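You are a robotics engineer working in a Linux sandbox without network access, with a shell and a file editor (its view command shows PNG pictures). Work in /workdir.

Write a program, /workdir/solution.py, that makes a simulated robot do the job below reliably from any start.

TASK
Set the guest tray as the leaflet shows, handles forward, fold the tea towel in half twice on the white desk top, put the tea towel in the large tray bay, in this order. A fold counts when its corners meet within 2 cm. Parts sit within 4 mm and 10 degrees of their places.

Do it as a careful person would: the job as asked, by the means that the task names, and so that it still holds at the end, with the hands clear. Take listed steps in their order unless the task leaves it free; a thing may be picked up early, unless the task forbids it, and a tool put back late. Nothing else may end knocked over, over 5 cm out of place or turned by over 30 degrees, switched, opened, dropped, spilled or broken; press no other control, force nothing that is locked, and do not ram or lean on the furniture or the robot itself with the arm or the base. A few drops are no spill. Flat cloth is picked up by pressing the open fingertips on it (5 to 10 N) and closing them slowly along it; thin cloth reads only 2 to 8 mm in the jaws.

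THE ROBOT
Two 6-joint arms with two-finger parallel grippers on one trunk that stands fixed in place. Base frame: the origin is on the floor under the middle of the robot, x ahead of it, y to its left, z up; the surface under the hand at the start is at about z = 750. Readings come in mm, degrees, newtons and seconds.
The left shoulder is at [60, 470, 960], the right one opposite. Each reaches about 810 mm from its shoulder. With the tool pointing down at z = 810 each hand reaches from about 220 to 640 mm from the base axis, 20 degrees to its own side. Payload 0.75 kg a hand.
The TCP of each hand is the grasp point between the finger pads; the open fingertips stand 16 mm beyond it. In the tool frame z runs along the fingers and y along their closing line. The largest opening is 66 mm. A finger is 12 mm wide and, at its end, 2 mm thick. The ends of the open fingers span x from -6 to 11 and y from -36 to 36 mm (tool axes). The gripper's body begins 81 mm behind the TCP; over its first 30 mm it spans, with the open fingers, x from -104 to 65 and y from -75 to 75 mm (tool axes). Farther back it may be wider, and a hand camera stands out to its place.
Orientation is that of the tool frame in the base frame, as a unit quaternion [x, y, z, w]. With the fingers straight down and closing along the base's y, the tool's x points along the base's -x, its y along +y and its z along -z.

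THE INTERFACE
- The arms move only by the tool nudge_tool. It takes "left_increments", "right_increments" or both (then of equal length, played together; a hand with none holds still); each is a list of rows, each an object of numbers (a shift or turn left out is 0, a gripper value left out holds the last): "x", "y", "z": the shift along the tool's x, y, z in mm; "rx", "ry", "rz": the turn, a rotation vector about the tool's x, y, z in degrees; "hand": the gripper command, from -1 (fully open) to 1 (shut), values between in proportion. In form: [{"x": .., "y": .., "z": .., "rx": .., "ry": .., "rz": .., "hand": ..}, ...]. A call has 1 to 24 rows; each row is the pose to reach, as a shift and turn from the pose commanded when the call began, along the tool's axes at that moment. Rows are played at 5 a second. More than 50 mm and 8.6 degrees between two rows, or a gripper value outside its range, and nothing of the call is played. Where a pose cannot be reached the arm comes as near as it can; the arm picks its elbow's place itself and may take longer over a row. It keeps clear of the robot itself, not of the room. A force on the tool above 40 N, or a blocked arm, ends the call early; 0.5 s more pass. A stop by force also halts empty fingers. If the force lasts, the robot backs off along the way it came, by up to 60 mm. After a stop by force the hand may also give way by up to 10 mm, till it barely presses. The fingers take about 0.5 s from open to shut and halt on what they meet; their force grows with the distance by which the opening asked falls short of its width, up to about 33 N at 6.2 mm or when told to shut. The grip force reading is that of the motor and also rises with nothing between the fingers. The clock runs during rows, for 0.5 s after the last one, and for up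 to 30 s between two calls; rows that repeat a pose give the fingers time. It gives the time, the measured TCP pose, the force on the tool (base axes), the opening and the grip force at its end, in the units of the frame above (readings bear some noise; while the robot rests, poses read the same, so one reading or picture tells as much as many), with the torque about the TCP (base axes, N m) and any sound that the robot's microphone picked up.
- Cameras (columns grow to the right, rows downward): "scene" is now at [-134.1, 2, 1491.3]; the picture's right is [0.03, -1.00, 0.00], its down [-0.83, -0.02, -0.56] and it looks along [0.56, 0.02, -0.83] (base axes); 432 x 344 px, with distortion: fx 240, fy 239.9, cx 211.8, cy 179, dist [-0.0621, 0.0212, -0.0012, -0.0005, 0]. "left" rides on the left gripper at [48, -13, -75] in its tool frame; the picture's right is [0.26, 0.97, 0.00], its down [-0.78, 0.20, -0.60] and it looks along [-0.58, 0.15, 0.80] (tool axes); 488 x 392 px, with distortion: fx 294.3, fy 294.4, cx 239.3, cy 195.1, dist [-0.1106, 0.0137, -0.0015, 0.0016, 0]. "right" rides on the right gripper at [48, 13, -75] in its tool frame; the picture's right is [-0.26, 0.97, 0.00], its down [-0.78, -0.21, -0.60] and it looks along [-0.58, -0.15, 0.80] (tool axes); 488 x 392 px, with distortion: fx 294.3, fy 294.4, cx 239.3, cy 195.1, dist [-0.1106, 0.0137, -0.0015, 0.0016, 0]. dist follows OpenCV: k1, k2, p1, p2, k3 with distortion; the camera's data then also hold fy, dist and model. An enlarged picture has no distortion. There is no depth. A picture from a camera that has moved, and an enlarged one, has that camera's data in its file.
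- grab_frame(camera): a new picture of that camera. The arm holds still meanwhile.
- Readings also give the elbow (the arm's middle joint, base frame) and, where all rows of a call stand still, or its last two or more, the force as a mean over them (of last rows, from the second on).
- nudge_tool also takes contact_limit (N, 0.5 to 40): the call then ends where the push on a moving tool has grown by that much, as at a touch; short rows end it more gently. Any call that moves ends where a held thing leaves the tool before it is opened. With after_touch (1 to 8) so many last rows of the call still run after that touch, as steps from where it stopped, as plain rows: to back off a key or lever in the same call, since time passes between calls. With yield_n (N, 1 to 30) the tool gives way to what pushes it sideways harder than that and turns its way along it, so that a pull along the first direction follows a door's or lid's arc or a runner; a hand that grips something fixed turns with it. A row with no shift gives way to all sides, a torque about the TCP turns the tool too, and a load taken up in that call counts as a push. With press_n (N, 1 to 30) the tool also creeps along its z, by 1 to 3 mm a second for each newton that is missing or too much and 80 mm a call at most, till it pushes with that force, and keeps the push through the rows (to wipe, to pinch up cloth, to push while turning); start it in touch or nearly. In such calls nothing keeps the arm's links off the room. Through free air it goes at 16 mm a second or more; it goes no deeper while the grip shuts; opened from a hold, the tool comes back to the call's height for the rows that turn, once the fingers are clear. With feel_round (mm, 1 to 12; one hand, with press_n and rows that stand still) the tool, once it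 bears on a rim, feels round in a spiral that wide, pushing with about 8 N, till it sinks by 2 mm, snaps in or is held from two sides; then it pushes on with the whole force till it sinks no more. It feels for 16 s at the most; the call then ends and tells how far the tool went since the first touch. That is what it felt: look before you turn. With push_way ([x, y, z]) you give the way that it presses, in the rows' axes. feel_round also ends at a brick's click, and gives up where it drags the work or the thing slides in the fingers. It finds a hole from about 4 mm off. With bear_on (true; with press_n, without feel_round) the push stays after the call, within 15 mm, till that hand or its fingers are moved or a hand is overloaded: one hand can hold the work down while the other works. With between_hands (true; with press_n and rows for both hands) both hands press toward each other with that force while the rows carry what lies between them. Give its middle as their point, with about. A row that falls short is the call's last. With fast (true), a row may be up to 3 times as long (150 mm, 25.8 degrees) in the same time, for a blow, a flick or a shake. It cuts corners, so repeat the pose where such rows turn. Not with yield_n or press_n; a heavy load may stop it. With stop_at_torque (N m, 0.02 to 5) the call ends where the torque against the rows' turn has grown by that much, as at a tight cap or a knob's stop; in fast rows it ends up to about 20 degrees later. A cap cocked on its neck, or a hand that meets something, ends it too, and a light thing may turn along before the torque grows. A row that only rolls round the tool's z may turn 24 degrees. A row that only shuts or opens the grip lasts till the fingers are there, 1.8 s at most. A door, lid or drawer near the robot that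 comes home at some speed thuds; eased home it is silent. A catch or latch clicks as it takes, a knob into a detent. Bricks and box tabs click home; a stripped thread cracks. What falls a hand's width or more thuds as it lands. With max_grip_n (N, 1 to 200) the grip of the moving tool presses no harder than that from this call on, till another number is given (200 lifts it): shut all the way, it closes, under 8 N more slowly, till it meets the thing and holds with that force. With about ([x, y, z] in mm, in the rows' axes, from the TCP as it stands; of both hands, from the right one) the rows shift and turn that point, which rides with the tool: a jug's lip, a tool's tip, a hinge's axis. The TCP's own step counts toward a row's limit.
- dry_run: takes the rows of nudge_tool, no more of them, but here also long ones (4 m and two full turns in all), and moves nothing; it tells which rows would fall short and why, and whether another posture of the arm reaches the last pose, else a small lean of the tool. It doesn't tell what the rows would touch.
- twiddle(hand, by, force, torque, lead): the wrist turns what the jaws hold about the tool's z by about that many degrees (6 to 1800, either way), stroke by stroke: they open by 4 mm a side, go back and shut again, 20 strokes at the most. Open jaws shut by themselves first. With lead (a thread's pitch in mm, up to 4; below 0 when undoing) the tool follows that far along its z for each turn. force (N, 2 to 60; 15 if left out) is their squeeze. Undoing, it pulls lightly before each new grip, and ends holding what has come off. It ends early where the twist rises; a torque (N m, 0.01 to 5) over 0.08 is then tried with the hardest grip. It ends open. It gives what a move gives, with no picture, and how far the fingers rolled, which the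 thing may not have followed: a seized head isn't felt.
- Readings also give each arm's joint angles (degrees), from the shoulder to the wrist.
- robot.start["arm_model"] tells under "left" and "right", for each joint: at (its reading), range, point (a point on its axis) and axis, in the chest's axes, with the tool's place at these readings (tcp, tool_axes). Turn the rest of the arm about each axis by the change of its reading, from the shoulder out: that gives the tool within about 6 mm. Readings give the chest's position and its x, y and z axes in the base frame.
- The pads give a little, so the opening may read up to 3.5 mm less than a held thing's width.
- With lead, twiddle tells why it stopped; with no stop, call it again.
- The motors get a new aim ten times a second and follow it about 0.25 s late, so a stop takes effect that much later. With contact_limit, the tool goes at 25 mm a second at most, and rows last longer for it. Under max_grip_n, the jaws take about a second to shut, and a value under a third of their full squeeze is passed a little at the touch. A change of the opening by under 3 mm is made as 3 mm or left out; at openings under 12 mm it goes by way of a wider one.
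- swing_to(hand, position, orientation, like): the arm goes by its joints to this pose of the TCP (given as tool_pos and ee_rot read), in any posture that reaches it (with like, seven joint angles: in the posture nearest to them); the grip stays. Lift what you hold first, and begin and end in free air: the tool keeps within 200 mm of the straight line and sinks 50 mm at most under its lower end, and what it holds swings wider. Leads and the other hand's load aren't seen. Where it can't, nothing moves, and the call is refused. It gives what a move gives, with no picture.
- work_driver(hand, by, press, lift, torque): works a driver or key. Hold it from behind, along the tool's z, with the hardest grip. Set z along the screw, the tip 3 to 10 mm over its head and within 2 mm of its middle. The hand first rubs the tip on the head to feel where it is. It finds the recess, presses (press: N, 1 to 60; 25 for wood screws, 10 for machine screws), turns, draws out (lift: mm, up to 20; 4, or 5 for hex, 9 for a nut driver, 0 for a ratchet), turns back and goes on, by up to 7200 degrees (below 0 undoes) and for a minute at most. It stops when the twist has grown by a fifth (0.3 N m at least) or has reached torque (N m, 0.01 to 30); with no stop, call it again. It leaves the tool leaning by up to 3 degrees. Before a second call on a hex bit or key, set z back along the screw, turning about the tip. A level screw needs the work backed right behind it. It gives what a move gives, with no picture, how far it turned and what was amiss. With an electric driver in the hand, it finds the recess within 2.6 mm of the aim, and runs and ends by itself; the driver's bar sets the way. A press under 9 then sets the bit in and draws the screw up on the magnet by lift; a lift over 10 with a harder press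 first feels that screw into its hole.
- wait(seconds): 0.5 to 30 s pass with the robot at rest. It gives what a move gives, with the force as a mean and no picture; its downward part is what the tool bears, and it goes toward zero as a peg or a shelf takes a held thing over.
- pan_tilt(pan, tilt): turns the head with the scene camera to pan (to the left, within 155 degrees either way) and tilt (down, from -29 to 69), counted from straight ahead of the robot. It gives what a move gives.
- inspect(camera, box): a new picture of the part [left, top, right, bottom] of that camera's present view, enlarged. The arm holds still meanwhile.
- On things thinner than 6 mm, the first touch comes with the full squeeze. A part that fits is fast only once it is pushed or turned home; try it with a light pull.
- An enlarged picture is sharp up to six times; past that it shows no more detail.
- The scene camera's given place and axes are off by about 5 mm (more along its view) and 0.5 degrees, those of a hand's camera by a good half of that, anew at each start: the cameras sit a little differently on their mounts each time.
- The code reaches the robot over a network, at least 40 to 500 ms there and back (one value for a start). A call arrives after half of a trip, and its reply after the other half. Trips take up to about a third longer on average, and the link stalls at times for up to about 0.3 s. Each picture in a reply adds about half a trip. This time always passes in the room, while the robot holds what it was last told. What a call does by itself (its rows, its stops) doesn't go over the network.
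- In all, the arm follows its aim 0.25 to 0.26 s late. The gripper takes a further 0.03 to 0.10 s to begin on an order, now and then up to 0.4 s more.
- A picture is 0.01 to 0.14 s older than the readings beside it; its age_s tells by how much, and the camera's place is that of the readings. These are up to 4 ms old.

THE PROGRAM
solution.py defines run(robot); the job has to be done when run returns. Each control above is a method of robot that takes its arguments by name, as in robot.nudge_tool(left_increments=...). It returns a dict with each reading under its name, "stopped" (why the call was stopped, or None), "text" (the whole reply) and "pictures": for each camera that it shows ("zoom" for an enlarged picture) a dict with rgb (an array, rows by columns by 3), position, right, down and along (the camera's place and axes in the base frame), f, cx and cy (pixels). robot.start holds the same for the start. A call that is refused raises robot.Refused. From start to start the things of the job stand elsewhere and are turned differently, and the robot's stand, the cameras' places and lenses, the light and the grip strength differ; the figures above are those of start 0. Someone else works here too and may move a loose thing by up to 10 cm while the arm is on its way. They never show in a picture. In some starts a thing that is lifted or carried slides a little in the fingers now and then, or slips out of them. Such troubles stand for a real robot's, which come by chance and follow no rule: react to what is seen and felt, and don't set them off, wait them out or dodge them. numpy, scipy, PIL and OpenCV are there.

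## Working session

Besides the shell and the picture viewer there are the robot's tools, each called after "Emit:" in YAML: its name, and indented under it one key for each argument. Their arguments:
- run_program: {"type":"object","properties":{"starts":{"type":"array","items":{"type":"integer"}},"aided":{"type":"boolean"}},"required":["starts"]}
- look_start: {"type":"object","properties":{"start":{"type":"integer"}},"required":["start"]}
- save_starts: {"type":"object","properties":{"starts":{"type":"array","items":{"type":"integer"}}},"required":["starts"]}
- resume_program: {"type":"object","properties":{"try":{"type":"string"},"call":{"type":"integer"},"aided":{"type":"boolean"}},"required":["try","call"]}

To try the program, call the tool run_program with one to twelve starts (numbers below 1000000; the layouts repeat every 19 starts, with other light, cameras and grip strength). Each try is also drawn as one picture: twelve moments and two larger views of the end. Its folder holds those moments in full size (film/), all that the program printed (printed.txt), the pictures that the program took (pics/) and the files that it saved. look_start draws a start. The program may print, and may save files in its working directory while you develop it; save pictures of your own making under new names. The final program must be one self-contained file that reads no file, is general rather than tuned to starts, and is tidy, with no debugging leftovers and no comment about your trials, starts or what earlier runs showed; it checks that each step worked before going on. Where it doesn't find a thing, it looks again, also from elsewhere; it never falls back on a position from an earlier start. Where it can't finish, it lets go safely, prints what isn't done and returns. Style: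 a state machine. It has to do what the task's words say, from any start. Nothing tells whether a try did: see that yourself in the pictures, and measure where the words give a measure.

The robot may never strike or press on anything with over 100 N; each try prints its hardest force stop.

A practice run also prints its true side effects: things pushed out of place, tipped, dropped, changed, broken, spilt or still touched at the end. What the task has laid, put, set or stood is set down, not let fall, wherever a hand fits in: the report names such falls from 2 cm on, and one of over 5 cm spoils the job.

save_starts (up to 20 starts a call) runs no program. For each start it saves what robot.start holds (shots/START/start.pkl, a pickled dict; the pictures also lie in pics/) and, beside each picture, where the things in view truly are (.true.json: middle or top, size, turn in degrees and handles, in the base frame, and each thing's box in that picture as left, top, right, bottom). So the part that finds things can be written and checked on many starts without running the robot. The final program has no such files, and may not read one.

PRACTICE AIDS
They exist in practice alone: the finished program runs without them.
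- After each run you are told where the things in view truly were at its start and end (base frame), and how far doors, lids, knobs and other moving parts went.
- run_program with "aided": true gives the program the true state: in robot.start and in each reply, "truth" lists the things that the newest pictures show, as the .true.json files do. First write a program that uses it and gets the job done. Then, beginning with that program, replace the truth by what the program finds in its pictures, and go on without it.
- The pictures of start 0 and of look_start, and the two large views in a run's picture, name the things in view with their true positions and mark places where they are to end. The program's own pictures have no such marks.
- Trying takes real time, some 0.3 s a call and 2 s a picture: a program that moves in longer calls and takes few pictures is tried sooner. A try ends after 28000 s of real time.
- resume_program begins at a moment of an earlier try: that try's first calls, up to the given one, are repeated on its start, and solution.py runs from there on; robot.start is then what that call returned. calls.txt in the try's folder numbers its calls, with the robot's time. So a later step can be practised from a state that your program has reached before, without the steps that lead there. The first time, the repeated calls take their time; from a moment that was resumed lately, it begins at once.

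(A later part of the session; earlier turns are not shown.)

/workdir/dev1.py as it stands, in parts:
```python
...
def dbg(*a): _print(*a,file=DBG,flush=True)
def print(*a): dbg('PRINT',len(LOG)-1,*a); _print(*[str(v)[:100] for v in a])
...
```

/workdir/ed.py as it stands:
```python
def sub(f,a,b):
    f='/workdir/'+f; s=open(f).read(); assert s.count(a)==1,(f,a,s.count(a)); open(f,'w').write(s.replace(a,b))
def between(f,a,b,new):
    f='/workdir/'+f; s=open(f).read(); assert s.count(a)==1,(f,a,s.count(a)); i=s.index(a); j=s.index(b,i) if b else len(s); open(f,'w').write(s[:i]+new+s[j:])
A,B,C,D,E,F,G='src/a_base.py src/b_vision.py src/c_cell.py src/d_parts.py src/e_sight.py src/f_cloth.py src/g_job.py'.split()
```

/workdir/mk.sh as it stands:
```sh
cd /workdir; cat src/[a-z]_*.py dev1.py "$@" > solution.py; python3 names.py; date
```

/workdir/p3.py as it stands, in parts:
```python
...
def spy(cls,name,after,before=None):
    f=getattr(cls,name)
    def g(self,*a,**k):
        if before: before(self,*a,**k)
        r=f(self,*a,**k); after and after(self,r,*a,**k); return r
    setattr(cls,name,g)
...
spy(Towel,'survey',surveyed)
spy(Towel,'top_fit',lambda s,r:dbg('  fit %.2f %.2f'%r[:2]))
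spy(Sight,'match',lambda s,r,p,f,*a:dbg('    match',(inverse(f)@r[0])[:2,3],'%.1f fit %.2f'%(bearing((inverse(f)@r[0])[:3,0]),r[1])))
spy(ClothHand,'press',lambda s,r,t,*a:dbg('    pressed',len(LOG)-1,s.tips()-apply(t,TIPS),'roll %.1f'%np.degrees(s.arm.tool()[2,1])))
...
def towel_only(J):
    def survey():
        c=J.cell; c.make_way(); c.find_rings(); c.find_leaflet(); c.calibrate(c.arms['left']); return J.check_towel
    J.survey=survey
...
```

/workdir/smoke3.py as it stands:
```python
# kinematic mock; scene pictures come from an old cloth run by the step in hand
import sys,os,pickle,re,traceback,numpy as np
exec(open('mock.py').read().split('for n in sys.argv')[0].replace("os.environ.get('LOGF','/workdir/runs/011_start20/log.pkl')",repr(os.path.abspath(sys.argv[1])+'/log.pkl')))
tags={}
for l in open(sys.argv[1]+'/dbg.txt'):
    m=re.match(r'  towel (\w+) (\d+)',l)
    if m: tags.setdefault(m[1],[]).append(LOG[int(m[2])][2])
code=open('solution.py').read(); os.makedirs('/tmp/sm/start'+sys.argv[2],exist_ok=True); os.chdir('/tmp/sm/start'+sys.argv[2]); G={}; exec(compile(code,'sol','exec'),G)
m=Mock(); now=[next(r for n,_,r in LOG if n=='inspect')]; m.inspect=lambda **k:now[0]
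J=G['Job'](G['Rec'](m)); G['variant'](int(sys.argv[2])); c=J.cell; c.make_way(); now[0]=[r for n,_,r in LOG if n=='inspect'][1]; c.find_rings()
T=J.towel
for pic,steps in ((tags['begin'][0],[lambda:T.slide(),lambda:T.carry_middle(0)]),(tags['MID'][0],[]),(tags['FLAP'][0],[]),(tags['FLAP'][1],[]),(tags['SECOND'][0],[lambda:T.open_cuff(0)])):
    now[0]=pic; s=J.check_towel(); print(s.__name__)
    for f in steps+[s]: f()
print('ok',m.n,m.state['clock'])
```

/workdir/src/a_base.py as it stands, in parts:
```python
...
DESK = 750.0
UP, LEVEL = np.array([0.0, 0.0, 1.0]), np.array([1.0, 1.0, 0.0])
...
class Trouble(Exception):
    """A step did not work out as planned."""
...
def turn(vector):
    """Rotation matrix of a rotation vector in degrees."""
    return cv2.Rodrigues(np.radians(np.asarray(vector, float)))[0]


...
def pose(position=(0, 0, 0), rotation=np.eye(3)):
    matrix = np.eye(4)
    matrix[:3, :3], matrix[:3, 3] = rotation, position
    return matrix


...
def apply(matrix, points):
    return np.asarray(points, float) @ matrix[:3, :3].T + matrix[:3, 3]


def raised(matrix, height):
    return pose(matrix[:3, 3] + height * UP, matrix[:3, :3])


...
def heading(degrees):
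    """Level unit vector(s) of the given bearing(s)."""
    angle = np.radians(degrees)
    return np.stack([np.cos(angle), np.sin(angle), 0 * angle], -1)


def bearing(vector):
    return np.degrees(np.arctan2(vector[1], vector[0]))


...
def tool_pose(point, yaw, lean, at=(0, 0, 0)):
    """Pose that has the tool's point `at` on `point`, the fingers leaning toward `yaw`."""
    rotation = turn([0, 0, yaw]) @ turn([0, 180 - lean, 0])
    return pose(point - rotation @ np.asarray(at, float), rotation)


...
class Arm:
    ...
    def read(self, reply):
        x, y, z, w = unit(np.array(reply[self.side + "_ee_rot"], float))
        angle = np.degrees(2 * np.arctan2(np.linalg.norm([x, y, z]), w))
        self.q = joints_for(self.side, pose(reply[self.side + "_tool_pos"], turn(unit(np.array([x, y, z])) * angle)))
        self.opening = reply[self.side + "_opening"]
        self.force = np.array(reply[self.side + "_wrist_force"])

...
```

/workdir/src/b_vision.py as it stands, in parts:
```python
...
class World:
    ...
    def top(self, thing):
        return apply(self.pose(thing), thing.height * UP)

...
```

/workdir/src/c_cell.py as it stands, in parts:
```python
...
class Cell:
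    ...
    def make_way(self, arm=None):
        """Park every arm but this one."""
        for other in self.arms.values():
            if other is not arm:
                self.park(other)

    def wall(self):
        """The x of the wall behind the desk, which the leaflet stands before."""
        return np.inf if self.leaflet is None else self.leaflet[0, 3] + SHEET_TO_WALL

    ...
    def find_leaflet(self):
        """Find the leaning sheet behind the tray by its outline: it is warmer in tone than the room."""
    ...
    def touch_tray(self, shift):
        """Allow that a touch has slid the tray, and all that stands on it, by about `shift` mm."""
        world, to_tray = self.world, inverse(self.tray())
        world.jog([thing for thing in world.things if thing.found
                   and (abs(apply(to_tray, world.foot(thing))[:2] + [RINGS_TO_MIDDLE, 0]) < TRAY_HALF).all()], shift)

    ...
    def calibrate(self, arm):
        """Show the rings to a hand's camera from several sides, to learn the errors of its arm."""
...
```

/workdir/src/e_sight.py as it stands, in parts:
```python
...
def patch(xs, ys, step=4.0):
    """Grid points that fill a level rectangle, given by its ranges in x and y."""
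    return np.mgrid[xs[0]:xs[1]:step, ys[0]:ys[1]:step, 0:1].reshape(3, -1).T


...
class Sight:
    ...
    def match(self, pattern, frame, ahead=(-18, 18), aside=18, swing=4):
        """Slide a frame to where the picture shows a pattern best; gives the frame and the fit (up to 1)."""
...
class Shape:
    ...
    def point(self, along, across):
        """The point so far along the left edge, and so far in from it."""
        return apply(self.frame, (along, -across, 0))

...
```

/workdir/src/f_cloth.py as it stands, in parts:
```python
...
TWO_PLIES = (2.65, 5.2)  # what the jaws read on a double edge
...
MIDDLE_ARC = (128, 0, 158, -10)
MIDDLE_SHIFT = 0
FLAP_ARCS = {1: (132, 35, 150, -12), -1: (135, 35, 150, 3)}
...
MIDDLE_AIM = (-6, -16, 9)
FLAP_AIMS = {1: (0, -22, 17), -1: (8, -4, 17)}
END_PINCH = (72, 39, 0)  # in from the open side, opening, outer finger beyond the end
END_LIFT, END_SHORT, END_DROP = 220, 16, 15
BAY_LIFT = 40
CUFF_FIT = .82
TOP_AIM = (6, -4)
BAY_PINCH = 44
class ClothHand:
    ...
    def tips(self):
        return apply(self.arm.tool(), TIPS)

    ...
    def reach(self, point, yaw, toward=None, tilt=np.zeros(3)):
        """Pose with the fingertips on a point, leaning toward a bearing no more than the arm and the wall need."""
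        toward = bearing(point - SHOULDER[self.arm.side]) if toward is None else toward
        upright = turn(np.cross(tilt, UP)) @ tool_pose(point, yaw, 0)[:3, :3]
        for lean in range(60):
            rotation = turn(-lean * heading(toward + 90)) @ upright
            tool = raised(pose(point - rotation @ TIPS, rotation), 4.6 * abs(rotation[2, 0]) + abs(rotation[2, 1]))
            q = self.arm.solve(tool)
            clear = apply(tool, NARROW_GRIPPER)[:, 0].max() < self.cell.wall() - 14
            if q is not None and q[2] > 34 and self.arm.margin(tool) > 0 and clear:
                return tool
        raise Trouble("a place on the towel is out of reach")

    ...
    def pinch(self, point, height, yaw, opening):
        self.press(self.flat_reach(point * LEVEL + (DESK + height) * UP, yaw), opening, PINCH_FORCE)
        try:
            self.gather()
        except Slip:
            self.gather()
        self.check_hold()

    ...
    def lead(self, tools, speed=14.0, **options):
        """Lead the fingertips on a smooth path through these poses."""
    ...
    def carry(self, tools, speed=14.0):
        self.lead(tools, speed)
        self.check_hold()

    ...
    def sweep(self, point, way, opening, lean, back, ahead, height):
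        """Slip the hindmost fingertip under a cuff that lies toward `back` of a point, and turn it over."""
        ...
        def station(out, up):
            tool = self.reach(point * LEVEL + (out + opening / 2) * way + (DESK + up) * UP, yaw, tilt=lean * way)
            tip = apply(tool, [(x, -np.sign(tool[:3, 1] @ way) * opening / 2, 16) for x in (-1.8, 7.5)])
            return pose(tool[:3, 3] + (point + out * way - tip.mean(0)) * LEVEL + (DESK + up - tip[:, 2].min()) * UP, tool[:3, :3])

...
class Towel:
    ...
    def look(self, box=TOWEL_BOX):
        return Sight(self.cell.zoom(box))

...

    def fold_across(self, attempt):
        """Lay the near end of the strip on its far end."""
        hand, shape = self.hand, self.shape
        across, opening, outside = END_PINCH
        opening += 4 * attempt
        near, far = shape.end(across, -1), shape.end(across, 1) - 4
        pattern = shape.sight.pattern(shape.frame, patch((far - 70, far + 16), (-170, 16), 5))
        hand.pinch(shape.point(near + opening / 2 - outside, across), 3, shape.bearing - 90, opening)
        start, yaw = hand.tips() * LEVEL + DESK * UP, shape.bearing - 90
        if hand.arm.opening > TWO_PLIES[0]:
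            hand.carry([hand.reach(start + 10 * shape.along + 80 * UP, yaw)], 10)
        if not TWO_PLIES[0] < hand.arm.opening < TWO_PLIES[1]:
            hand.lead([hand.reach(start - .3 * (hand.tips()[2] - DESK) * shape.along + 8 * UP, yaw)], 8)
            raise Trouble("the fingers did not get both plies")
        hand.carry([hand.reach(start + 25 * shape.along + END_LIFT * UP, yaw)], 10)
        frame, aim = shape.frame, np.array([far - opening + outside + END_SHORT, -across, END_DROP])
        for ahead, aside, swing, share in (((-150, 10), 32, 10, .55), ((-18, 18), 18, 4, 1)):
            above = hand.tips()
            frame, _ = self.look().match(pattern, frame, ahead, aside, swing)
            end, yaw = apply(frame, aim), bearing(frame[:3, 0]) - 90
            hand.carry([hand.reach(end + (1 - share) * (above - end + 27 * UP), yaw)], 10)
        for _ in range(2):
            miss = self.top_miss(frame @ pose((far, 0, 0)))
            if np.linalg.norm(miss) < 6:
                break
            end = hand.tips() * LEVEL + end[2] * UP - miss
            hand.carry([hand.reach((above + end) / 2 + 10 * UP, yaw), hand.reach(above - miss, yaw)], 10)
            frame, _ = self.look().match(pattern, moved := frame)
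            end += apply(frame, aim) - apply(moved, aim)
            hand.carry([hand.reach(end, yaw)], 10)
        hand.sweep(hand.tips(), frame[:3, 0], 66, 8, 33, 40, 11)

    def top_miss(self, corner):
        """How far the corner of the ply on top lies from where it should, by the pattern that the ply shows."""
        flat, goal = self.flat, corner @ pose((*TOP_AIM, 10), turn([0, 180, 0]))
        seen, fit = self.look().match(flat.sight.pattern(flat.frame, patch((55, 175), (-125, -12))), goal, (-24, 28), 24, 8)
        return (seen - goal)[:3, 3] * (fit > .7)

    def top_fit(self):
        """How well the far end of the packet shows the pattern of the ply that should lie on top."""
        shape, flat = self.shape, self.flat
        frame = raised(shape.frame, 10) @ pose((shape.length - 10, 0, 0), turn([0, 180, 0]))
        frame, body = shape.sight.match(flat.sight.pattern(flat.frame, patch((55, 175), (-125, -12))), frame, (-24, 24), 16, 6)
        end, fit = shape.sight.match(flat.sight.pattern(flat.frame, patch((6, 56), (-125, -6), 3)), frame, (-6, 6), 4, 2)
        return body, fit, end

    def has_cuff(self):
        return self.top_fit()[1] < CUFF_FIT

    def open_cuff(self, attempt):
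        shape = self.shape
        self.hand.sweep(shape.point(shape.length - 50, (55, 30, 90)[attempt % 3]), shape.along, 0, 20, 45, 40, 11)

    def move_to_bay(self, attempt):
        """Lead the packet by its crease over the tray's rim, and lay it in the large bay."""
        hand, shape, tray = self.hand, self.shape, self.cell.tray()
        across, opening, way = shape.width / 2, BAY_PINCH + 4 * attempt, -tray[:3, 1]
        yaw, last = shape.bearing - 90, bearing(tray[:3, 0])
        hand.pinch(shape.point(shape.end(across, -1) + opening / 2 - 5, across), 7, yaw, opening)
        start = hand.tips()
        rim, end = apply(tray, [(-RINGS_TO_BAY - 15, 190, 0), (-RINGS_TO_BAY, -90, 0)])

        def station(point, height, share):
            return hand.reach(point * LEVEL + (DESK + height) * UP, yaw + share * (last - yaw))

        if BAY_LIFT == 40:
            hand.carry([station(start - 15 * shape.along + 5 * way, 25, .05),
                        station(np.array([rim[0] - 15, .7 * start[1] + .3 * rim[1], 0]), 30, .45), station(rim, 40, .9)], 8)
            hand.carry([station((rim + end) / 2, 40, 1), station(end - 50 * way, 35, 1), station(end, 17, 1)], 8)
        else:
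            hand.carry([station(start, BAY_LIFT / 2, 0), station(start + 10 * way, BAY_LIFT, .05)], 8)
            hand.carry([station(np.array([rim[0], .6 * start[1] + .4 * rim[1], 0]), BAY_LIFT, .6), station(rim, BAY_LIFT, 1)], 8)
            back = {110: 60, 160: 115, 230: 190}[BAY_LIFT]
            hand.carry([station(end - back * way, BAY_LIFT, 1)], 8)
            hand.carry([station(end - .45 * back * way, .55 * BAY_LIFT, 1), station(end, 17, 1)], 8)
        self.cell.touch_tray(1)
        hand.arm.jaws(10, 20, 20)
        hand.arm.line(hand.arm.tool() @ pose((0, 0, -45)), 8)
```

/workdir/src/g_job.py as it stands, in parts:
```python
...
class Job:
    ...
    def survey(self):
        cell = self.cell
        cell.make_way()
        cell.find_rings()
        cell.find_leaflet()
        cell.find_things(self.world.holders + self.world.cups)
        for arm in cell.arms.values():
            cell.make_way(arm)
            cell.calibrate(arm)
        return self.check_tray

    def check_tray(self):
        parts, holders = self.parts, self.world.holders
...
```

View /workdir/v/a.png

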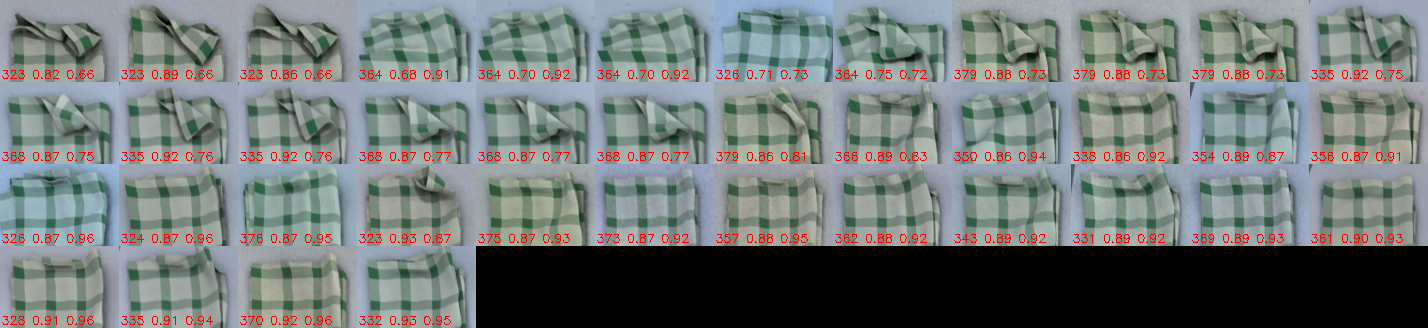

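```bash
cd /workdir && cat > /tmp/e.py <<'EOF'
exec(open('/workdir/ed.py').read())
sub(F,'''        upright = turn(np.cross(tilt, UP)) @ tool_pose(point, yaw, 0)[:3, :3]
''','''        upright = turn(np.cross(tilt, UP)) @ tool_pose(point, yaw, 0)[:3, :3]
        front = max(self.cell.wall() - 14, point[0] + 22)
''')
sub(F,'.max() < self.cell.wall() - 14','.max() < front')
sub(F,'MIDDLE_SHIFT = 0','MIDDLE_SHIFT = 6')
sub(F,'{1: (0, -22, 17), -1: (8, -4, 17)}','{1: (-1, -20, 17), -1: (8, 3, 17)}')
sub(F,'END_PINCH = (72, 39, 0)  # in from the open side, opening, outer finger beyond the end','END_PINCH = (72, 39, 6)  # in from the open side, opening, outer finger in from the end')
sub(F,'TOP_AIM = (6, -4)','TOP_AIM = (3, -2)')
sub(F,'BAY_LIFT = 40','BAY_LIFT = 105\nCUFF_LANES = ((100, -25), (50, 10), (90, 0))  # in from the open side, and bearing')
between(F,'    def fold_across(self','    def top_miss(','''    def fold_across(self, attempt):
        """Lay the near end of the strip on its far end, and lay it again while the picture shows it off."""
        hand, shape = self.hand, self.shape
        across, opening, inset = END_PINCH
        opening, yaw = opening + 4 * attempt, shape.bearing - 90
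        near, far = shape.end(across, -1), shape.end(across, 1) - 4
        pattern = shape.sight.pattern(shape.frame, patch((far - 70, far + 16), (-170, 16), 5))
        hand.pinch(shape.point(near + inset + opening / 2, across), 3, yaw, opening)
        start = hand.tips() * LEVEL + DESK * UP
        if hand.arm.opening > TWO_PLIES[0]:
            hand.carry([hand.reach(start + 10 * shape.along + 80 * UP, yaw)], 10)
        if not TWO_PLIES[0] < hand.arm.opening < TWO_PLIES[1]:
            hand.lead([hand.reach(start - .15 * (hand.tips()[2] - DESK) * shape.along + 8 * UP, yaw)], 8)
            raise Trouble("the fingers did not get both plies")
        hand.carry([hand.reach(start + 25 * shape.along + END_LIFT * UP, yaw)], 10)
        frame = self.look().match(pattern, shape.frame, (-150, 10), 32, 10)[0] @ pose((far, 0, 0))
        end, yaw = apply(frame, (END_SHORT - inset - opening, -across, END_DROP)), bearing(frame[:3, 0]) - 90
        above = end + .45 * (hand.tips() - end + 27 * UP)
        hand.carry([hand.reach(above, yaw)], 10)
        hand.carry([hand.reach(end, yaw)], 10)
        for _ in range(2):
            miss = self.top_miss(frame)
            if np.linalg.norm(miss) < 5:
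                break
            above, end = above - miss, hand.tips() * LEVEL + end[2] * UP - miss
            hand.carry([hand.reach((above + end + miss) / 2 + 10 * UP, yaw), hand.reach(above, yaw)], 10)
            hand.carry([hand.reach(end, yaw)], 10)
        hand.sweep(hand.tips(), frame[:3, 0], 66, 8, 33, 40, 11)

''')
between(F,'    def top_fit(self','    def move_to_bay(','''    def has_cuff(self):
        """Whether some of the packet's far end fails to show the ply that should lie on top."""
        shape, flat = self.shape, self.flat
        frame = raised(shape.frame, 10) @ pose((shape.length - 10, 0, 0), turn([0, 180, 0]))
        frame, _ = shape.sight.match(flat.sight.pattern(flat.frame, TOP_BODY), frame, (-24, 24), 16, 6)
        ends = (flat.sight.pattern(flat.frame, patch((6, 56), lane, 3)) for lane in ((-66, -6), (-130, -75)))
        return min(shape.sight.match(end, frame, (-8, 8), 8, 4)[1] for end in ends) < CUFF_FIT

    def open_cuff(self, attempt):
        shape, (across, slant) = self.shape, CUFF_LANES[attempt]
        self.hand.sweep(shape.point(shape.length - 50, across), heading(shape.bearing + slant), 0, 20, 45, 45, 11)

''')
sub(F,'patch((55, 175), (-125, -12))','TOP_BODY')
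sub(F,'CUFF_FIT = .82','TOP_BODY = patch((55, 175), (-125, -12))\nCUFF_FIT = .82')
between(F,'        if BAY_LIFT == 40:','        self.cell.touch_tray(1)','''        hand.carry([station(start, BAY_LIFT / 2, 0), station(start + 10 * way, BAY_LIFT, .05)], 8)
        hand.carry([station(np.array([rim[0], .6 * start[1] + .4 * rim[1], 0]), BAY_LIFT, .6), station(rim, BAY_LIFT, 1)], 8)
        hand.carry([station(end - 58 * way, BAY_LIFT, 1)], 8)
        hand.carry([station(end - 26 * way, .55 * BAY_LIFT, 1), station(end, 17, 1)], 8)
''')
sub(G,'''            cell.calibrate(arm)
''','''            cell.calibrate(arm)
        cell.make_way()
        cell.find_leaflet()
''')
sub('p3.py',"spy(Towel,'top_fit',lambda s,r:dbg('  fit %.2f %.2f'%r[:2]))\n","")
sub('p3.py',"c.calibrate(c.arms['left']); ","c.calibrate(c.arms['left']); w=c.wall(); c.make_way(); c.find_leaflet(); dbg('WALL',round(w),round(c.wall()),[t['centre'] for t in c.robot.truth if 'leaflet' in t['name']]); ")
EOF
python3 /tmp/e.py
cat > p4.py <<'EOF'
STARTS=[380,381,383,384,386,387,388,390,391,393,396,397]
def variant(n):
    global END_PINCH,BAY_LIFT
    k=STARTS.index(n); END_PINCH=((72,39,6),(60,39,6))[k%2]; BAY_LIFT=(105,80)[k//2%2]
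    dbg('VARIANT',END_PINCH[0],'B',BAY_LIFT)
EOF
sh mk.sh p3.py p4.py; for s in 380 383; do OMP_NUM_THREADS=1 python3 smoke3.py runs/022_start207 $s 2>&1 | tail -8 | tr '\n' ' '; echo; done; python3 -c "
import pickle;L=pickle.load(open('runs/032_start367/log.pkl','rb'));print([t for t in L[0][2]['truth'] if 'leaflet' in t['name']])"
```

```text
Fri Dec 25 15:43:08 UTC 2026
carry_middle lay_near_flap lay_near_flap fold_across move_to_bay ok 95 278.29999999999376 
carry_middle lay_near_flap lay_near_flap fold_across move_to_bay ok 95 277.2999999999938 
[{'name': 'tray leaflet', 'centre': [648.0, -92.0, 883.0], 'size': [420.0, 193.0, 265.0], 'yaw': -88.0, 'tilt': 0, 'foot_top_z': [750.0, 1015.0]}]
```

Emit:
run_program:
  starts: [380,381,383,384,386,387,388,390,391,393,396,397]
  aided: true

```text
start 380: the program ran to its end; ended at 282 s after 120 calls; force stops 0; side effects: none; picture: runs/033_start380/film.png
truly, at the start (base frame, mm): guest tray middle [401.0, 32.0, 760.0], turned -90.0 degrees; red cup holder middle [458.0, -195.0, 776.0], turned 180.0 degrees; small white cup middle [353.0, -282.0, 786.0], turned -87.0 degrees; yellow cup holder middle [294.0, -195.0, 776.0], turned 180.0 degrees; small white cup middle [441.0, -297.0, 786.0], turned -117.0 degrees; green cup holder middle [547.0, -173.0, 776.0], turned 88.0 degrees; small white cup middle [395.0, -429.0, 780.0], turned -55.0 degrees; blue cup holder middle [376.0, -195.0, 776.0], turned 180.0 degrees; small white cup middle [555.0, -249.0, 786.0], turned -85.0 degrees; tea towel middle [478.0, 403.0, 751.0], its own corners [[233.0, 465.0, 752.0], [337.0, 190.0, 751.0], [725.0, 341.0, 754.0], [615.0, 617.0, 752.0]], 99% lying open; white desk top top [507.0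, 34.0, 750.0], turned -90.0 degrees; large tray bay top [346.0, 31.0, 755.0], turned -90.0 degrees; cup board middle [414.0, -250.0, 753.0], turned -90.0 degrees
truly, at the end (base frame, mm): guest tray middle [401.0, 32.0, 760.0], turned -90.0 degrees; red cup holder middle [458.0, -195.0, 776.0], turned 180.0 degrees; small white cup middle [353.0, -282.0, 786.0], turned -87.0 degrees; yellow cup holder middle [294.0, -195.0, 776.0], turned 180.0 degrees; small white cup middle [441.0, -297.0, 786.0], turned -117.0 degrees; green cup holder middle [547.0, -173.0, 776.0], turned 88.0 degrees; small white cup middle [395.0, -429.0, 780.0], turned -55.0 degrees; blue cup holder middle [376.0, -195.0, 776.0], turned 180.0 degrees; small white cup middle [555.0, -249.0, 786.0], turned -85.0 degrees; tea towel middle [343.0, 13.0, 760.0], its own corners [[266.0, 109.0, 767.0], [272.0, 101.0, 759.0], [272.0, 111.0, 757.0], [267.0, 109.0, 756.0]], 25% lying open; white desk top top [507.0, 34.0, 750.0], turned -90.0 degrees; large tray bay top [346.0, 31.0, 755.0], turned -90.0 degrees; cup board middle [414.0, -250.0, 753.0], turned -90.0 degrees
gap 10
real 571 cpu 9

start 381: the program ran to its end; ended at 304 s after 119 calls; force stops 0; side effects: none; picture: runs/033_start381/film.png
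truly, at the start (base frame, mm): guest tray middle [415.0, 36.0, 760.0], turned -87.0 degrees; red cup holder middle [460.0, -414.0, 770.0], turned 89.0 degrees; small white cup middle [322.0, -282.0, 786.0], turned -82.0 degrees; yellow cup holder middle [599.0, -400.0, 770.0], turned -87.0 degrees; small white cup middle [362.0, -413.0, 780.0], turned -138.0 degrees; green cup holder middle [540.0, -195.0, 776.0], turned 180.0 degrees; small white cup middle [484.0, -293.0, 786.0], turned 28.0 degrees; blue cup holder middle [376.0, -195.0, 776.0], turned 180.0 degrees; small white cup middle [460.0, -173.0, 786.0], turned 16.0 degrees; tea towel middle [515.0, 358.0, 751.0], its own corners [[315.0, 513.0, 752.0], [301.0, 219.0, 751.0], [718.0, 202.0, 754.0], [727.0, 500.0, 752.0]], 99% lying open; white desk top top [507.0, 34.0, 750.0], turned -90.0 degrees; large tray bay top [361.0, 33.0, 755.0], turned -87.0 degrees; cup board middle [414.0, -250.0, 753.0], turned -90.0 degrees
truly, at the end (base frame, mm): guest tray middle [415.0, 36.0, 760.0], turned -87.0 degrees; red cup holder middle [460.0, -414.0, 770.0], turned 89.0 degrees; small white cup middle [322.0, -282.0, 786.0], turned -82.0 degrees; yellow cup holder middle [599.0, -400.0, 770.0], turned -87.0 degrees; small white cup middle [362.0, -413.0, 780.0], turned -138.0 degrees; green cup holder middle [540.0, -195.0, 776.0], turned 180.0 degrees; small white cup middle [484.0, -293.0, 786.0], turned 28.0 degrees; blue cup holder middle [376.0, -195.0, 776.0], turned 180.0 degrees; small white cup middle [460.0, -173.0, 786.0], turned 16.0 degrees; tea towel middle [358.0, 20.0, 760.0], its own corners [[271.0, 101.0, 768.0], [280.0, 100.0, 759.0], [272.0, 109.0, 758.0], [274.0, 115.0, 756.0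]], 25% lying open; white desk top top [507.0, 34.0, 750.0], turned -90.0 degrees; large tray bay top [361.0, 33.0, 755.0], turned -87.0 degrees; cup board middle [414.0, -250.0, 753.0], turned -90.0 degrees
gap 16
real 652 cpu 9

start 383: the program ran to its end; ended at 359 s after 139 calls; force stops 0; side effects: none; picture: runs/033_start383/film.png
truly, at the start (base frame, mm): guest tray middle [401.0, 16.0, 760.0], turned -89.0 degrees; red cup holder middle [472.0, -419.0, 770.0], turned -106.0 degrees; small white cup middle [294.0, -300.0, 786.0], turned -90.0 degrees; yellow cup holder middle [294.0, -195.0, 776.0], turned 180.0 degrees; small white cup middle [460.0, -302.0, 786.0], turned -69.0 degrees; green cup holder middle [478.0, -196.0, 776.0], turned 119.0 degrees; small white cup middle [674.0, -350.0, 780.0], turned 1.0 degrees; blue cup holder middle [376.0, -195.0, 776.0], turned 180.0 degrees; small white cup middle [540.0, -300.0, 786.0], turned -90.0 degrees; tea towel middle [502.0, 405.0, 751.0], its own corners [[327.0, 587.0, 752.0], [270.0, 297.0, 751.0], [680.0, 222.0, 754.0], [732.0, 515.0, 752.0]], 99% lying open; white desk top top [507.0, 34.0, 750.0], turned -90.0 degrees; large tray bay top [346.0, 15.0, 755.0], turned -89.0 degrees; cup board middle [414.0, -250.0, 753.0], turned -90.0 degrees
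truly, at the end (base frame, mm): guest tray middle [401.0, 16.0, 760.0], turned -89.0 degrees; red cup holder middle [472.0, -419.0, 770.0], turned -106.0 degrees; small white cup middle [294.0, -300.0, 786.0], turned -90.0 degrees; yellow cup holder middle [294.0, -195.0, 776.0], turned 180.0 degrees; small white cup middle [460.0, -302.0, 786.0], turned -69.0 degrees; green cup holder middle [478.0, -196.0, 776.0], turned 119.0 degrees; small white cup middle [674.0, -350.0, 780.0], turned 1.0 degrees; blue cup holder middle [376.0, -195.0, 776.0], turned 180.0 degrees; small white cup middle [540.0, -300.0, 786.0], turned -90.0 degrees; tea towel middle [351.0, 3.0, 761.0], its own corners [[267.0, 90.0, 765.0], [265.0, 83.0, 756.0], [335.0, 114.0, 764.0], [276.0, 108.0, 757.0]], 25% lying open; white desk top top [507.0, 34.0, 750.0], turned -90.0 degrees; large tray bay top [346.0, 15.0, 755.0], turned -89.0 degrees; cup board middle [414.0, -250.0, 753.0], turned -90.0 degrees
gap 77
real 719 cpu 10

start 384: the program ran to its end; ended at 363 s after 150 calls; force stops 0; side effects: none; picture: runs/033_start384/film.png
truly, at the start (base frame, mm): guest tray middle [408.0, 18.0, 760.0], turned -93.0 degrees; red cup holder middle [521.0, -428.0, 770.0], turned -84.0 degrees; small white cup middle [294.0, -300.0, 786.0], turned -90.0 degrees; yellow cup holder middle [350.0, -421.0, 770.0], turned 107.0 degrees; small white cup middle [386.0, -288.0, 786.0], turned -80.0 degrees; green cup holder middle [540.0, -195.0, 776.0], turned 180.0 degrees; small white cup middle [696.0, -331.0, 780.0], turned -74.0 degrees; blue cup holder middle [376.0, -195.0, 776.0], turned 180.0 degrees; small white cup middle [485.0, -294.0, 786.0], turned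 -11.0 degrees; tea towel middle [503.0, 400.0, 751.0], its own corners [[328.0, 583.0, 752.0], [271.0, 293.0, 751.0], [681.0, 216.0, 754.0], [733.0, 509.0, 752.0]], 99% lying open; white desk top top [507.0, 34.0, 750.0], turned -90.0 degrees; large tray bay top [354.0, 21.0, 755.0], turned -93.0 degrees; cup board middle [414.0, -250.0, 753.0], turned -90.0 degrees
truly, at the end (base frame, mm): guest tray middle [408.0, 18.0, 760.0], turned -93.0 degrees; red cup holder middle [521.0, -428.0, 770.0], turned -84.0 degrees; small white cup middle [294.0, -300.0, 786.0], turned -90.0 degrees; yellow cup holder middle [350.0, -421.0, 770.0], turned 107.0 degrees; small white cup middle [386.0, -288.0, 786.0], turned -80.0 degrees; green cup holder middle [540.0, -195.0, 776.0], turned 180.0 degrees; small white cup middle [696.0, -331.0, 780.0], turned -74.0 degrees; blue cup holder middle [376.0, -195.0, 776.0], turned 180.0 degrees; small white cup middle [485.0, -294.0, 786.0], turned -11.0 degrees; tea towel middle [358.0, 4.0, 760.0], its own corners [[290.0, 106.0, 769.0], [299.0, 103.0, 759.0], [294.0, 106.0, 757.0], [289.0, 105.0, 756.0]], 25% lying open; white desk top top [507.0, 34.0, 750.0], turned -90.0 degrees; large tray bay top [354.0, 21.0, 755.0], turned -93.0 degrees; cup board middle [414.0, -250.0, 753.0], turned -90.0 degrees
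fold_across: the fingers did not get both plies
fold_across: the fingers did not get both plies
gap 10
real 722 cpu 10

start 386: the program ran to its end; ended at 445 s after 163 calls; force stops 0; side effects: none; picture: runs/033_start386/film.png
truly, at the start (base frame, mm): guest tray middle [364.0, -30.0, 760.0], turned -90.0 degrees; red cup holder middle [281.0, -451.0, 770.0], turned 72.0 degrees; small white cup middle [244.0, -350.0, 786.0], turned -90.0 degrees; yellow cup holder middle [244.0, -245.0, 776.0], turned 180.0 degrees; small white cup middle [384.0, -339.0, 786.0], turned 169.0 degrees; green cup holder middle [439.0, -239.0, 776.0], turned 54.0 degrees; small white cup middle [450.0, -468.0, 780.0], turned 2.0 degrees; blue cup holder middle [326.0, -245.0, 776.0], turned 180.0 degrees; small white cup middle [666.0, -360.0, 780.0], turned -66.0 degrees; tea towel middle [487.0, 371.0, 751.0], its own corners [[303.0, 545.0, 752.0], [260.0, 253.0, 751.0], [673.0, 196.0, 754.0], [712.0, 491.0, 752.0]], 99% lying open; white desk top top [457.0, -16.0, 750.0], turned -90.0 degrees; large tray bay top [309.0, -30.0, 755.0], turned -90.0 degrees; cup board middle [364.0, -300.0, 753.0], turned -90.0 degrees; tray leaflet middle [648.0, -92.0, 883.0], turned -88.0 degrees
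truly, at the end (base frame, mm): guest tray middle [364.0, -30.0, 760.0], turned -90.0 degrees; red cup holder middle [281.0, -451.0, 770.0], turned 72.0 degrees; small white cup middle [244.0, -350.0, 786.0], turned -90.0 degrees; yellow cup holder middle [244.0, -245.0, 776.0], turned 180.0 degrees; small white cup middle [384.0, -339.0, 786.0], turned 169.0 degrees; green cup holder middle [439.0, -239.0, 776.0], turned 54.0 degrees; small white cup middle [450.0, -468.0, 780.0], turned 2.0 degrees; blue cup holder middle [326.0, -245.0, 776.0], turned 180.0 degrees; small white cup middle [666.0, -360.0, 780.0], turned -66.0 degrees; tea towel middle [314.0, -47.0, 760.0], its own corners [[242.0, 52.0, 770.0], [245.0, 51.0, 758.0], [248.0, 51.0, 762.0], [247.0, 52.0, 756.0]], 26% lying open; white desk top top [457.0, -16.0, 750.0], turned -90.0 degrees; large tray bay top [309.0, -30.0, 755.0], turned -90.0 degrees; cup board middle [364.0, -300.0, 753.0], turned -90.0 degrees
fold_across: the fingers did not get both plies
fold_across: the fingers did not get both plies
gap 6
real 789 cpu 10

start 387: the program ran to its end; ended at 353 s after 143 calls; force stops 0; side effects: none; picture: runs/033_start387/film.png
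truly, at the start (base frame, mm): guest tray middle [400.0, 49.0, 760.0], turned -93.0 degrees; red cup holder middle [450.0, -175.0, 776.0], turned 179.0 degrees; small white cup middle [456.0, -429.0, 780.0], turned 83.0 degrees; yellow cup holder middle [287.0, -171.0, 776.0], turned 179.0 degrees; small white cup middle [458.0, -267.0, 786.0], turned -6.0 degrees; green cup holder middle [643.0, -411.0, 770.0], turned 89.0 degrees; small white cup middle [542.0, -251.0, 786.0], turned 152.0 degrees; blue cup holder middle [365.0, -168.0, 776.0], turned 9.0 degrees; small white cup middle [546.0, -170.0, 786.0], turned -87.0 degrees; tea towel middle [495.0, 405.0, 751.0], its own corners [[340.0, 605.0, 752.0], [253.0, 323.0, 751.0], [653.0, 204.0, 754.0], [735.0, 490.0, 752.0]], 99% lying open; white desk top top [507.0, 35.0, 750.0], turned -90.0 degrees; large tray bay top [346.0, 52.0, 755.0], turned -93.0 degrees; cup board middle [405.0, -229.0, 753.0], turned -91.0 degrees; tray leaflet middle [705.0, -51.0, 883.0], turned -89.0 degrees
truly, at the end (base frame, mm): guest tray middle [400.0, 49.0, 760.0], turned -93.0 degrees; red cup holder middle [450.0, -175.0, 776.0], turned 179.0 degrees; small white cup middle [456.0, -429.0, 780.0], turned 83.0 degrees; yellow cup holder middle [287.0, -171.0, 776.0], turned 179.0 degrees; small white cup middle [458.0, -267.0, 786.0], turned -6.0 degrees; green cup holder middle [643.0, -411.0, 770.0], turned 89.0 degrees; small white cup middle [542.0, -251.0, 786.0], turned 152.0 degrees; blue cup holder middle [365.0, -168.0, 776.0], turned 9.0 degrees; small white cup middle [546.0, -170.0, 786.0], turned -87.0 degrees; tea towel middle [344.0, 39.0, 760.0], its own corners [[270.0, 133.0, 767.0], [271.0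, 132.0, 756.0], [278.0, 141.0, 761.0], [273.0, 142.0, 756.0]], 25% lying open; white desk top top [507.0, 35.0, 750.0], turned -90.0 degrees; large tray bay top [346.0, 52.0, 755.0], turned -93.0 degrees; cup board middle [405.0, -229.0, 753.0], turned -91.0 degrees
gap 11
real 695 cpu 10

start 388: the program ran to its end; ended at 319 s after 124 calls; force stops 0; side effects: none; picture: runs/033_start388/film.png
truly, at the start (base frame, mm): guest tray middle [368.0, -18.0, 760.0], turned -87.0 degrees; red cup holder middle [415.0, -346.0, 776.0], turned -95.0 degrees; small white cup middle [249.0, -481.0, 780.0], turned 68.0 degrees; yellow cup holder middle [244.0, -245.0, 776.0], turned 180.0 degrees; small white cup middle [326.0, -350.0, 786.0], turned -90.0 degrees; green cup holder middle [456.0, -252.0, 776.0], turned 19.0 degrees; small white cup middle [334.0, -480.0, 780.0], turned -171.0 degrees; blue cup holder middle [329.0, -236.0, 776.0], turned -94.0 degrees; small white cup middle [621.0, -379.0, 780.0], turned 63.0 degrees; tea towel middle [464.0, 397.0, 751.0], its own corners [[247.0, 527.0, 752.0], [268.0, 233.0, 751.0], [684.0, 267.0, 754.0], [657.0, 563.0, 752.0]], 99% lying open; white desk top top [457.0, -16.0, 750.0], turned -90.0 degrees; large tray bay top [314.0, -20.0, 755.0], turned -87.0 degrees; cup board middle [364.0, -300.0, 753.0], turned -90.0 degrees; tray leaflet middle [651.0, -101.0, 883.0], turned -90.0 degrees
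truly, at the end (base frame, mm): guest tray middle [368.0, -18.0, 760.0], turned -87.0 degrees; red cup holder middle [415.0, -346.0, 776.0], turned -95.0 degrees; small white cup middle [249.0, -481.0, 780.0], turned 68.0 degrees; yellow cup holder middle [244.0, -245.0, 776.0], turned 180.0 degrees; small white cup middle [326.0, -350.0, 786.0], turned -90.0 degrees; green cup holder middle [456.0, -252.0, 776.0], turned 19.0 degrees; small white cup middle [334.0, -480.0, 780.0], turned -171.0 degrees; blue cup holder middle [329.0, -236.0, 776.0], turned -94.0 degrees; small white cup middle [621.0, -379.0, 780.0], turned 63.0 degrees; tea towel middle [314.0, -40.0, 759.0], its own corners [[232.0, 50.0, 766.0], [242.0, 49.0, 757.0], [242.0, 59.0, 758.0], [233.0, 56.0, 756.0]], 25% lying open; white desk top top [457.0, -16.0, 750.0], turned -90.0 degrees; large tray bay top [314.0, -20.0, 755.0], turned -87.0 degrees; cup board middle [364.0, -300.0, 753.0], turned -90.0 degrees
gap 13
real 647 cpu 9

start 390: the program ran to its end; ended at 369 s after 137 calls; force stops 0; side effects: none; picture: runs/033_start390/film.png
truly, at the start (base frame, mm): guest tray middle [395.0, 26.0, 760.0], turned -92.0 degrees; red cup holder middle [443.0, -190.0, 776.0], turned -178.0 degrees; small white cup middle [452.0, -410.0, 780.0], turned 20.0 degrees; yellow cup holder middle [280.0, -195.0, 776.0], turned -178.0 degrees; small white cup middle [318.0, -336.0, 786.0], turned -35.0 degrees; green cup holder middle [525.0, -188.0, 776.0], turned -178.0 degrees; small white cup middle [414.0, -286.0, 786.0], turned 117.0 degrees; blue cup holder middle [362.0, -193.0, 776.0], turned -178.0 degrees; small white cup middle [599.0, -389.0, 780.0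], turned 2.0 degrees; tea towel middle [518.0, 359.0, 751.0], its own corners [[303.0, 492.0, 752.0], [320.0, 198.0, 751.0], [736.0, 225.0, 754.0], [714.0, 522.0, 752.0]], 99% lying open; white desk top top [507.0, 34.0, 750.0], turned -90.0 degrees; large tray bay top [341.0, 27.0, 755.0], turned -92.0 degrees; cup board middle [401.0, -246.0, 753.0], turned -88.0 degrees; tray leaflet middle [704.0, -74.0, 883.0], turned -89.0 degrees
truly, at the end (base frame, mm): guest tray middle [395.0, 26.0, 760.0], turned -92.0 degrees; red cup holder middle [443.0, -190.0, 776.0], turned -178.0 degrees; small white cup middle [452.0, -410.0, 780.0], turned 20.0 degrees; yellow cup holder middle [280.0, -195.0, 776.0], turned -178.0 degrees; small white cup middle [318.0, -336.0, 786.0], turned -35.0 degrees; green cup holder middle [525.0, -188.0, 776.0], turned -178.0 degrees; small white cup middle [414.0, -286.0, 786.0], turned 117.0 degrees; blue cup holder middle [362.0, -193.0, 776.0], turned -178.0 degrees; small white cup middle [599.0, -389.0, 780.0], turned 2.0 degrees; tea towel middle [341.0, 8.0, 760.0], its own corners [[263.0, 96.0, 769.0], [270.0, 99.0, 759.0], [262.0, 104.0, 756.0], [275.0, 117.0, 756.0]], 25% lying open; white desk top top [507.0, 34.0, 750.0], turned -90.0 degrees; large tray bay top [341.0, 27.0, 755.0], turned -92.0 degrees; cup board middle [401.0, -246.0, 753.0], turned -88.0 degrees
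gap 24
real 711 cpu 10

start 391: the program ran to its end; ended at 384 s after 152 calls; force stops 0; side effects: none; picture: runs/033_start391/film.png
truly, at the start (base frame, mm): guest tray middle [399.0, 32.0, 760.0], turned -87.0 degrees; red cup holder middle [445.0, -179.0, 776.0], turned 179.0 degrees; small white cup middle [317.0, -272.0, 786.0], turned -57.0 degrees; yellow cup holder middle [281.0, -178.0, 776.0], turned 179.0 degrees; small white cup middle [348.0, -384.0, 780.0], turned 157.0 degrees; green cup holder middle [523.0, -247.0, 776.0], turned 7.0 degrees; small white cup middle [444.0, -284.0, 786.0], turned -91.0 degrees; blue cup holder middle [363.0, -179.0, 776.0], turned 179.0 degrees; small white cup middle [526.0, -342.0, 783.0], turned 169.0 degrees; tea towel middle [525.0, 413.0, 751.0], its own corners [[300.0, 528.0, 752.0], [340.0, 236.0, 751.0], [753.0, 298.0, 754.0], [707.0, 591.0, 752.0]], 99% lying open; white desk top top [507.0, 34.0, 750.0], turned -90.0 degrees; large tray bay top [345.0, 29.0, 755.0], turned -87.0 degrees; cup board middle [401.0, -234.0, 753.0], turned -91.0 degrees; tray leaflet middle [702.0, -35.0, 883.0], turned -88.0 degrees
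truly, at the end (base frame, mm): guest tray middle [399.0, 32.0, 760.0], turned -87.0 degrees; red cup holder middle [445.0, -179.0, 776.0], turned 179.0 degrees; small white cup middle [317.0, -272.0, 786.0], turned -57.0 degrees; yellow cup holder middle [281.0, -178.0, 776.0], turned 179.0 degrees; small white cup middle [348.0, -384.0, 780.0], turned 157.0 degrees; green cup holder middle [523.0, -247.0, 776.0], turned 7.0 degrees; small white cup middle [444.0, -284.0, 786.0], turned -91.0 degrees; blue cup holder middle [363.0, -179.0, 776.0], turned 179.0 degrees; small white cup middle [526.0, -342.0, 783.0], turned 169.0 degrees; tea towel middle [346.0, 7.0, 760.0], its own corners [[265.0, 105.0, 769.0], [268.0, 108.0, 756.0], [270.0, 96.0, 758.0], [266.0, 94.0, 756.0]], 25% lying open; white desk top top [507.0, 34.0, 750.0], turned -90.0 degrees; large tray bay top [345.0, 29.0, 755.0], turned -87.0 degrees; cup board middle [401.0, -234.0, 753.0], turned -91.0 degrees
fold_across: the fingers did not get both plies
gap 14
real 767 cpu 10

start 393: the program ran to its end; ended at 417 s after 153 calls; force stops 0; side effects: none; picture: runs/033_start393/film.png
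truly, at the start (base frame, mm): guest tray middle [413.0, 27.0, 760.0], turned -92.0 degrees; red cup holder middle [458.0, -195.0, 776.0], turned 180.0 degrees; small white cup middle [294.0, -300.0, 786.0], turned -90.0 degrees; yellow cup holder middle [294.0, -195.0, 776.0], turned 180.0 degrees; small white cup middle [324.0, -408.0, 780.0], turned -148.0 degrees; green cup holder middle [540.0, -195.0, 776.0], turned 180.0 degrees; small white cup middle [458.0, -300.0, 786.0], turned -90.0 degrees; blue cup holder middle [376.0, -195.0, 776.0], turned 180.0 degrees; small white cup middle [636.0, -386.0, 780.0], turned -70.0 degrees; tea towel middle [498.0, 432.0, 751.0], its own corners [[302.0, 592.0, 752.0], [281.0, 298.0, 751.0], [697.0, 271.0, 754.0], [713.0, 568.0, 752.0]], 99% lying open; white desk top top [507.0, 34.0, 750.0], turned -90.0 degrees; large tray bay top [359.0, 29.0, 755.0], turned -92.0 degrees; cup board middle [414.0, -250.0, 753.0], turned -90.0 degrees; tray leaflet middle [699.0, -60.0, 883.0], turned -90.0 degrees
truly, at the end (base frame, mm): guest tray middle [413.0, 27.0, 760.0], turned -92.0 degrees; red cup holder middle [458.0, -195.0, 776.0], turned 180.0 degrees; small white cup middle [294.0, -300.0, 786.0], turned -90.0 degrees; yellow cup holder middle [294.0, -195.0, 776.0], turned 180.0 degrees; small white cup middle [324.0, -408.0, 780.0], turned -148.0 degrees; green cup holder middle [540.0, -195.0, 776.0], turned 180.0 degrees; small white cup middle [458.0, -300.0, 786.0], turned -90.0 degrees; blue cup holder middle [376.0, -195.0, 776.0], turned 180.0 degrees; small white cup middle [636.0, -386.0, 780.0], turned -70.0 degrees; tea towel middle [360.0, 16.0, 760.0], its own corners [[288.0, 115.0, 766.0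], [295.0, 117.0, 758.0], [295.0, 117.0, 756.0], [299.0, 118.0, 756.0]], 26% lying open; white desk top top [507.0, 34.0, 750.0], turned -90.0 degrees; large tray bay top [359.0, 29.0, 755.0], turned -92.0 degrees; cup board middle [414.0, -250.0, 753.0], turned -90.0 degrees
fold_across: the fingers did not get both plies
fold_across: the fingers did not get both plies
gap 11
real 737 cpu 10

start 396: the program ran to its end; ended at 286 s after 119 calls; force stops 0; side effects: none; picture: runs/033_start396/film.png
truly, at the start (base frame, mm): guest tray middle [394.0, 37.0, 760.0], turned -90.0 degrees; red cup holder middle [450.0, -182.0, 776.0], turned -178.0 degrees; small white cup middle [364.0, -291.0, 786.0], turned 1.0 degrees; yellow cup holder middle [286.0, -187.0, 776.0], turned -178.0 degrees; small white cup middle [495.0, -402.0, 780.0], turned -77.0 degrees; green cup holder middle [532.0, -180.0, 776.0], turned -178.0 degrees; small white cup middle [453.0, -287.0, 786.0], turned -88.0 degrees; blue cup holder middle [368.0, -185.0, 776.0], turned -178.0 degrees; small white cup middle [546.0, -315.0, 786.0], turned 8.0 degrees; tea towel middle [457.0, 408.0, 751.0], its own corners [[224.0, 506.0, 752.0], [286.0, 218.0, 751.0], [693.0, 310.0, 754.0], [625.0, 599.0, 752.0]], 99% lying open; white desk top top [507.0, 34.0, 750.0], turned -90.0 degrees; large tray bay top [339.0, 37.0, 755.0], turned -90.0 degrees; cup board middle [407.0, -238.0, 753.0], turned -88.0 degrees
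truly, at the end (base frame, mm): guest tray middle [394.0, 37.0, 760.0], turned -90.0 degrees; red cup holder middle [450.0, -182.0, 776.0], turned -178.0 degrees; small white cup middle [364.0, -291.0, 786.0], turned 1.0 degrees; yellow cup holder middle [286.0, -187.0, 776.0], turned -178.0 degrees; small white cup middle [495.0, -402.0, 780.0], turned -77.0 degrees; green cup holder middle [532.0, -180.0, 776.0], turned -178.0 degrees; small white cup middle [453.0, -287.0, 786.0], turned -88.0 degrees; blue cup holder middle [368.0, -185.0, 776.0], turned -178.0 degrees; small white cup middle [546.0, -315.0, 786.0], turned 8.0 degrees; tea towel middle [338.0, 14.0, 759.0], its own corners [[248.0, 101.0, 766.0], [260.0, 99.0, 757.0], [263.0, 108.0, 758.0], [258.0, 109.0, 756.0]], 25% lying open; white desk top top [507.0, 34.0, 750.0], turned -90.0 degrees; large tray bay top [339.0, 37.0, 755.0], turned -90.0 degrees; cup board middle [407.0, -238.0, 753.0], turned -88.0 degrees
gap 17
real 600 cpu 9

start 397: the program ran to its end; ended at 392 s after 139 calls; force stops 0; side effects: none; picture: runs/033_start397/film.png
truly, at the start (base frame, mm): guest tray middle [405.0, 37.0, 760.0], turned -94.0 degrees; red cup holder middle [441.0, -184.0, 776.0], turned -178.0 degrees; small white cup middle [385.0, -290.0, 786.0], turned -7.0 degrees; yellow cup holder middle [277.0, -191.0, 776.0], turned -178.0 degrees; small white cup middle [396.0, -394.0, 780.0], turned -8.0 degrees; green cup holder middle [523.0, -180.0, 776.0], turned -178.0 degrees; small white cup middle [481.0, -280.0, 786.0], turned -4.0 degrees; blue cup holder middle [359.0, -188.0, 776.0], turned -178.0 degrees; small white cup middle [672.0, -338.0, 780.0],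 turned -37.0 degrees; tea towel middle [497.0, 448.0, 751.0], its own corners [[296.0, 602.0, 752.0], [284.0, 307.0, 751.0], [701.0, 294.0, 754.0], [708.0, 591.0, 752.0]], 99% lying open; white desk top top [507.0, 34.0, 750.0], turned -90.0 degrees; large tray bay top [350.0, 41.0, 755.0], turned -94.0 degrees; cup board middle [399.0, -241.0, 753.0], turned -88.0 degrees
truly, at the end (base frame, mm): guest tray middle [405.0, 37.0, 760.0], turned -94.0 degrees; red cup holder middle [441.0, -184.0, 776.0], turned -178.0 degrees; small white cup middle [385.0, -290.0, 786.0], turned -7.0 degrees; yellow cup holder middle [277.0, -191.0, 776.0], turned -178.0 degrees; small white cup middle [396.0, -394.0, 780.0], turned -8.0 degrees; green cup holder middle [523.0, -180.0, 776.0], turned -178.0 degrees; small white cup middle [481.0, -280.0, 786.0], turned -4.0 degrees; blue cup holder middle [359.0, -188.0, 776.0], turned -178.0 degrees; small white cup middle [672.0, -338.0, 780.0], turned -37.0 degrees; tea towel middle [353.0, 25.0, 760.0], its own corners [[290.0, 117.0, 767.0], [293.0, 118.0, 759.0], [277.0, 126.0, 765.0], [294.0, 136.0, 756.0]], 26% lying open; white desk top top [507.0, 34.0, 750.0], turned -90.0 degrees; large tray bay top [350.0, 41.0, 755.0], turned -94.0 degrees; cup board middle [399.0, -241.0, 753.0], turned -88.0 degrees
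gap 20
real 752 cpu 10
```

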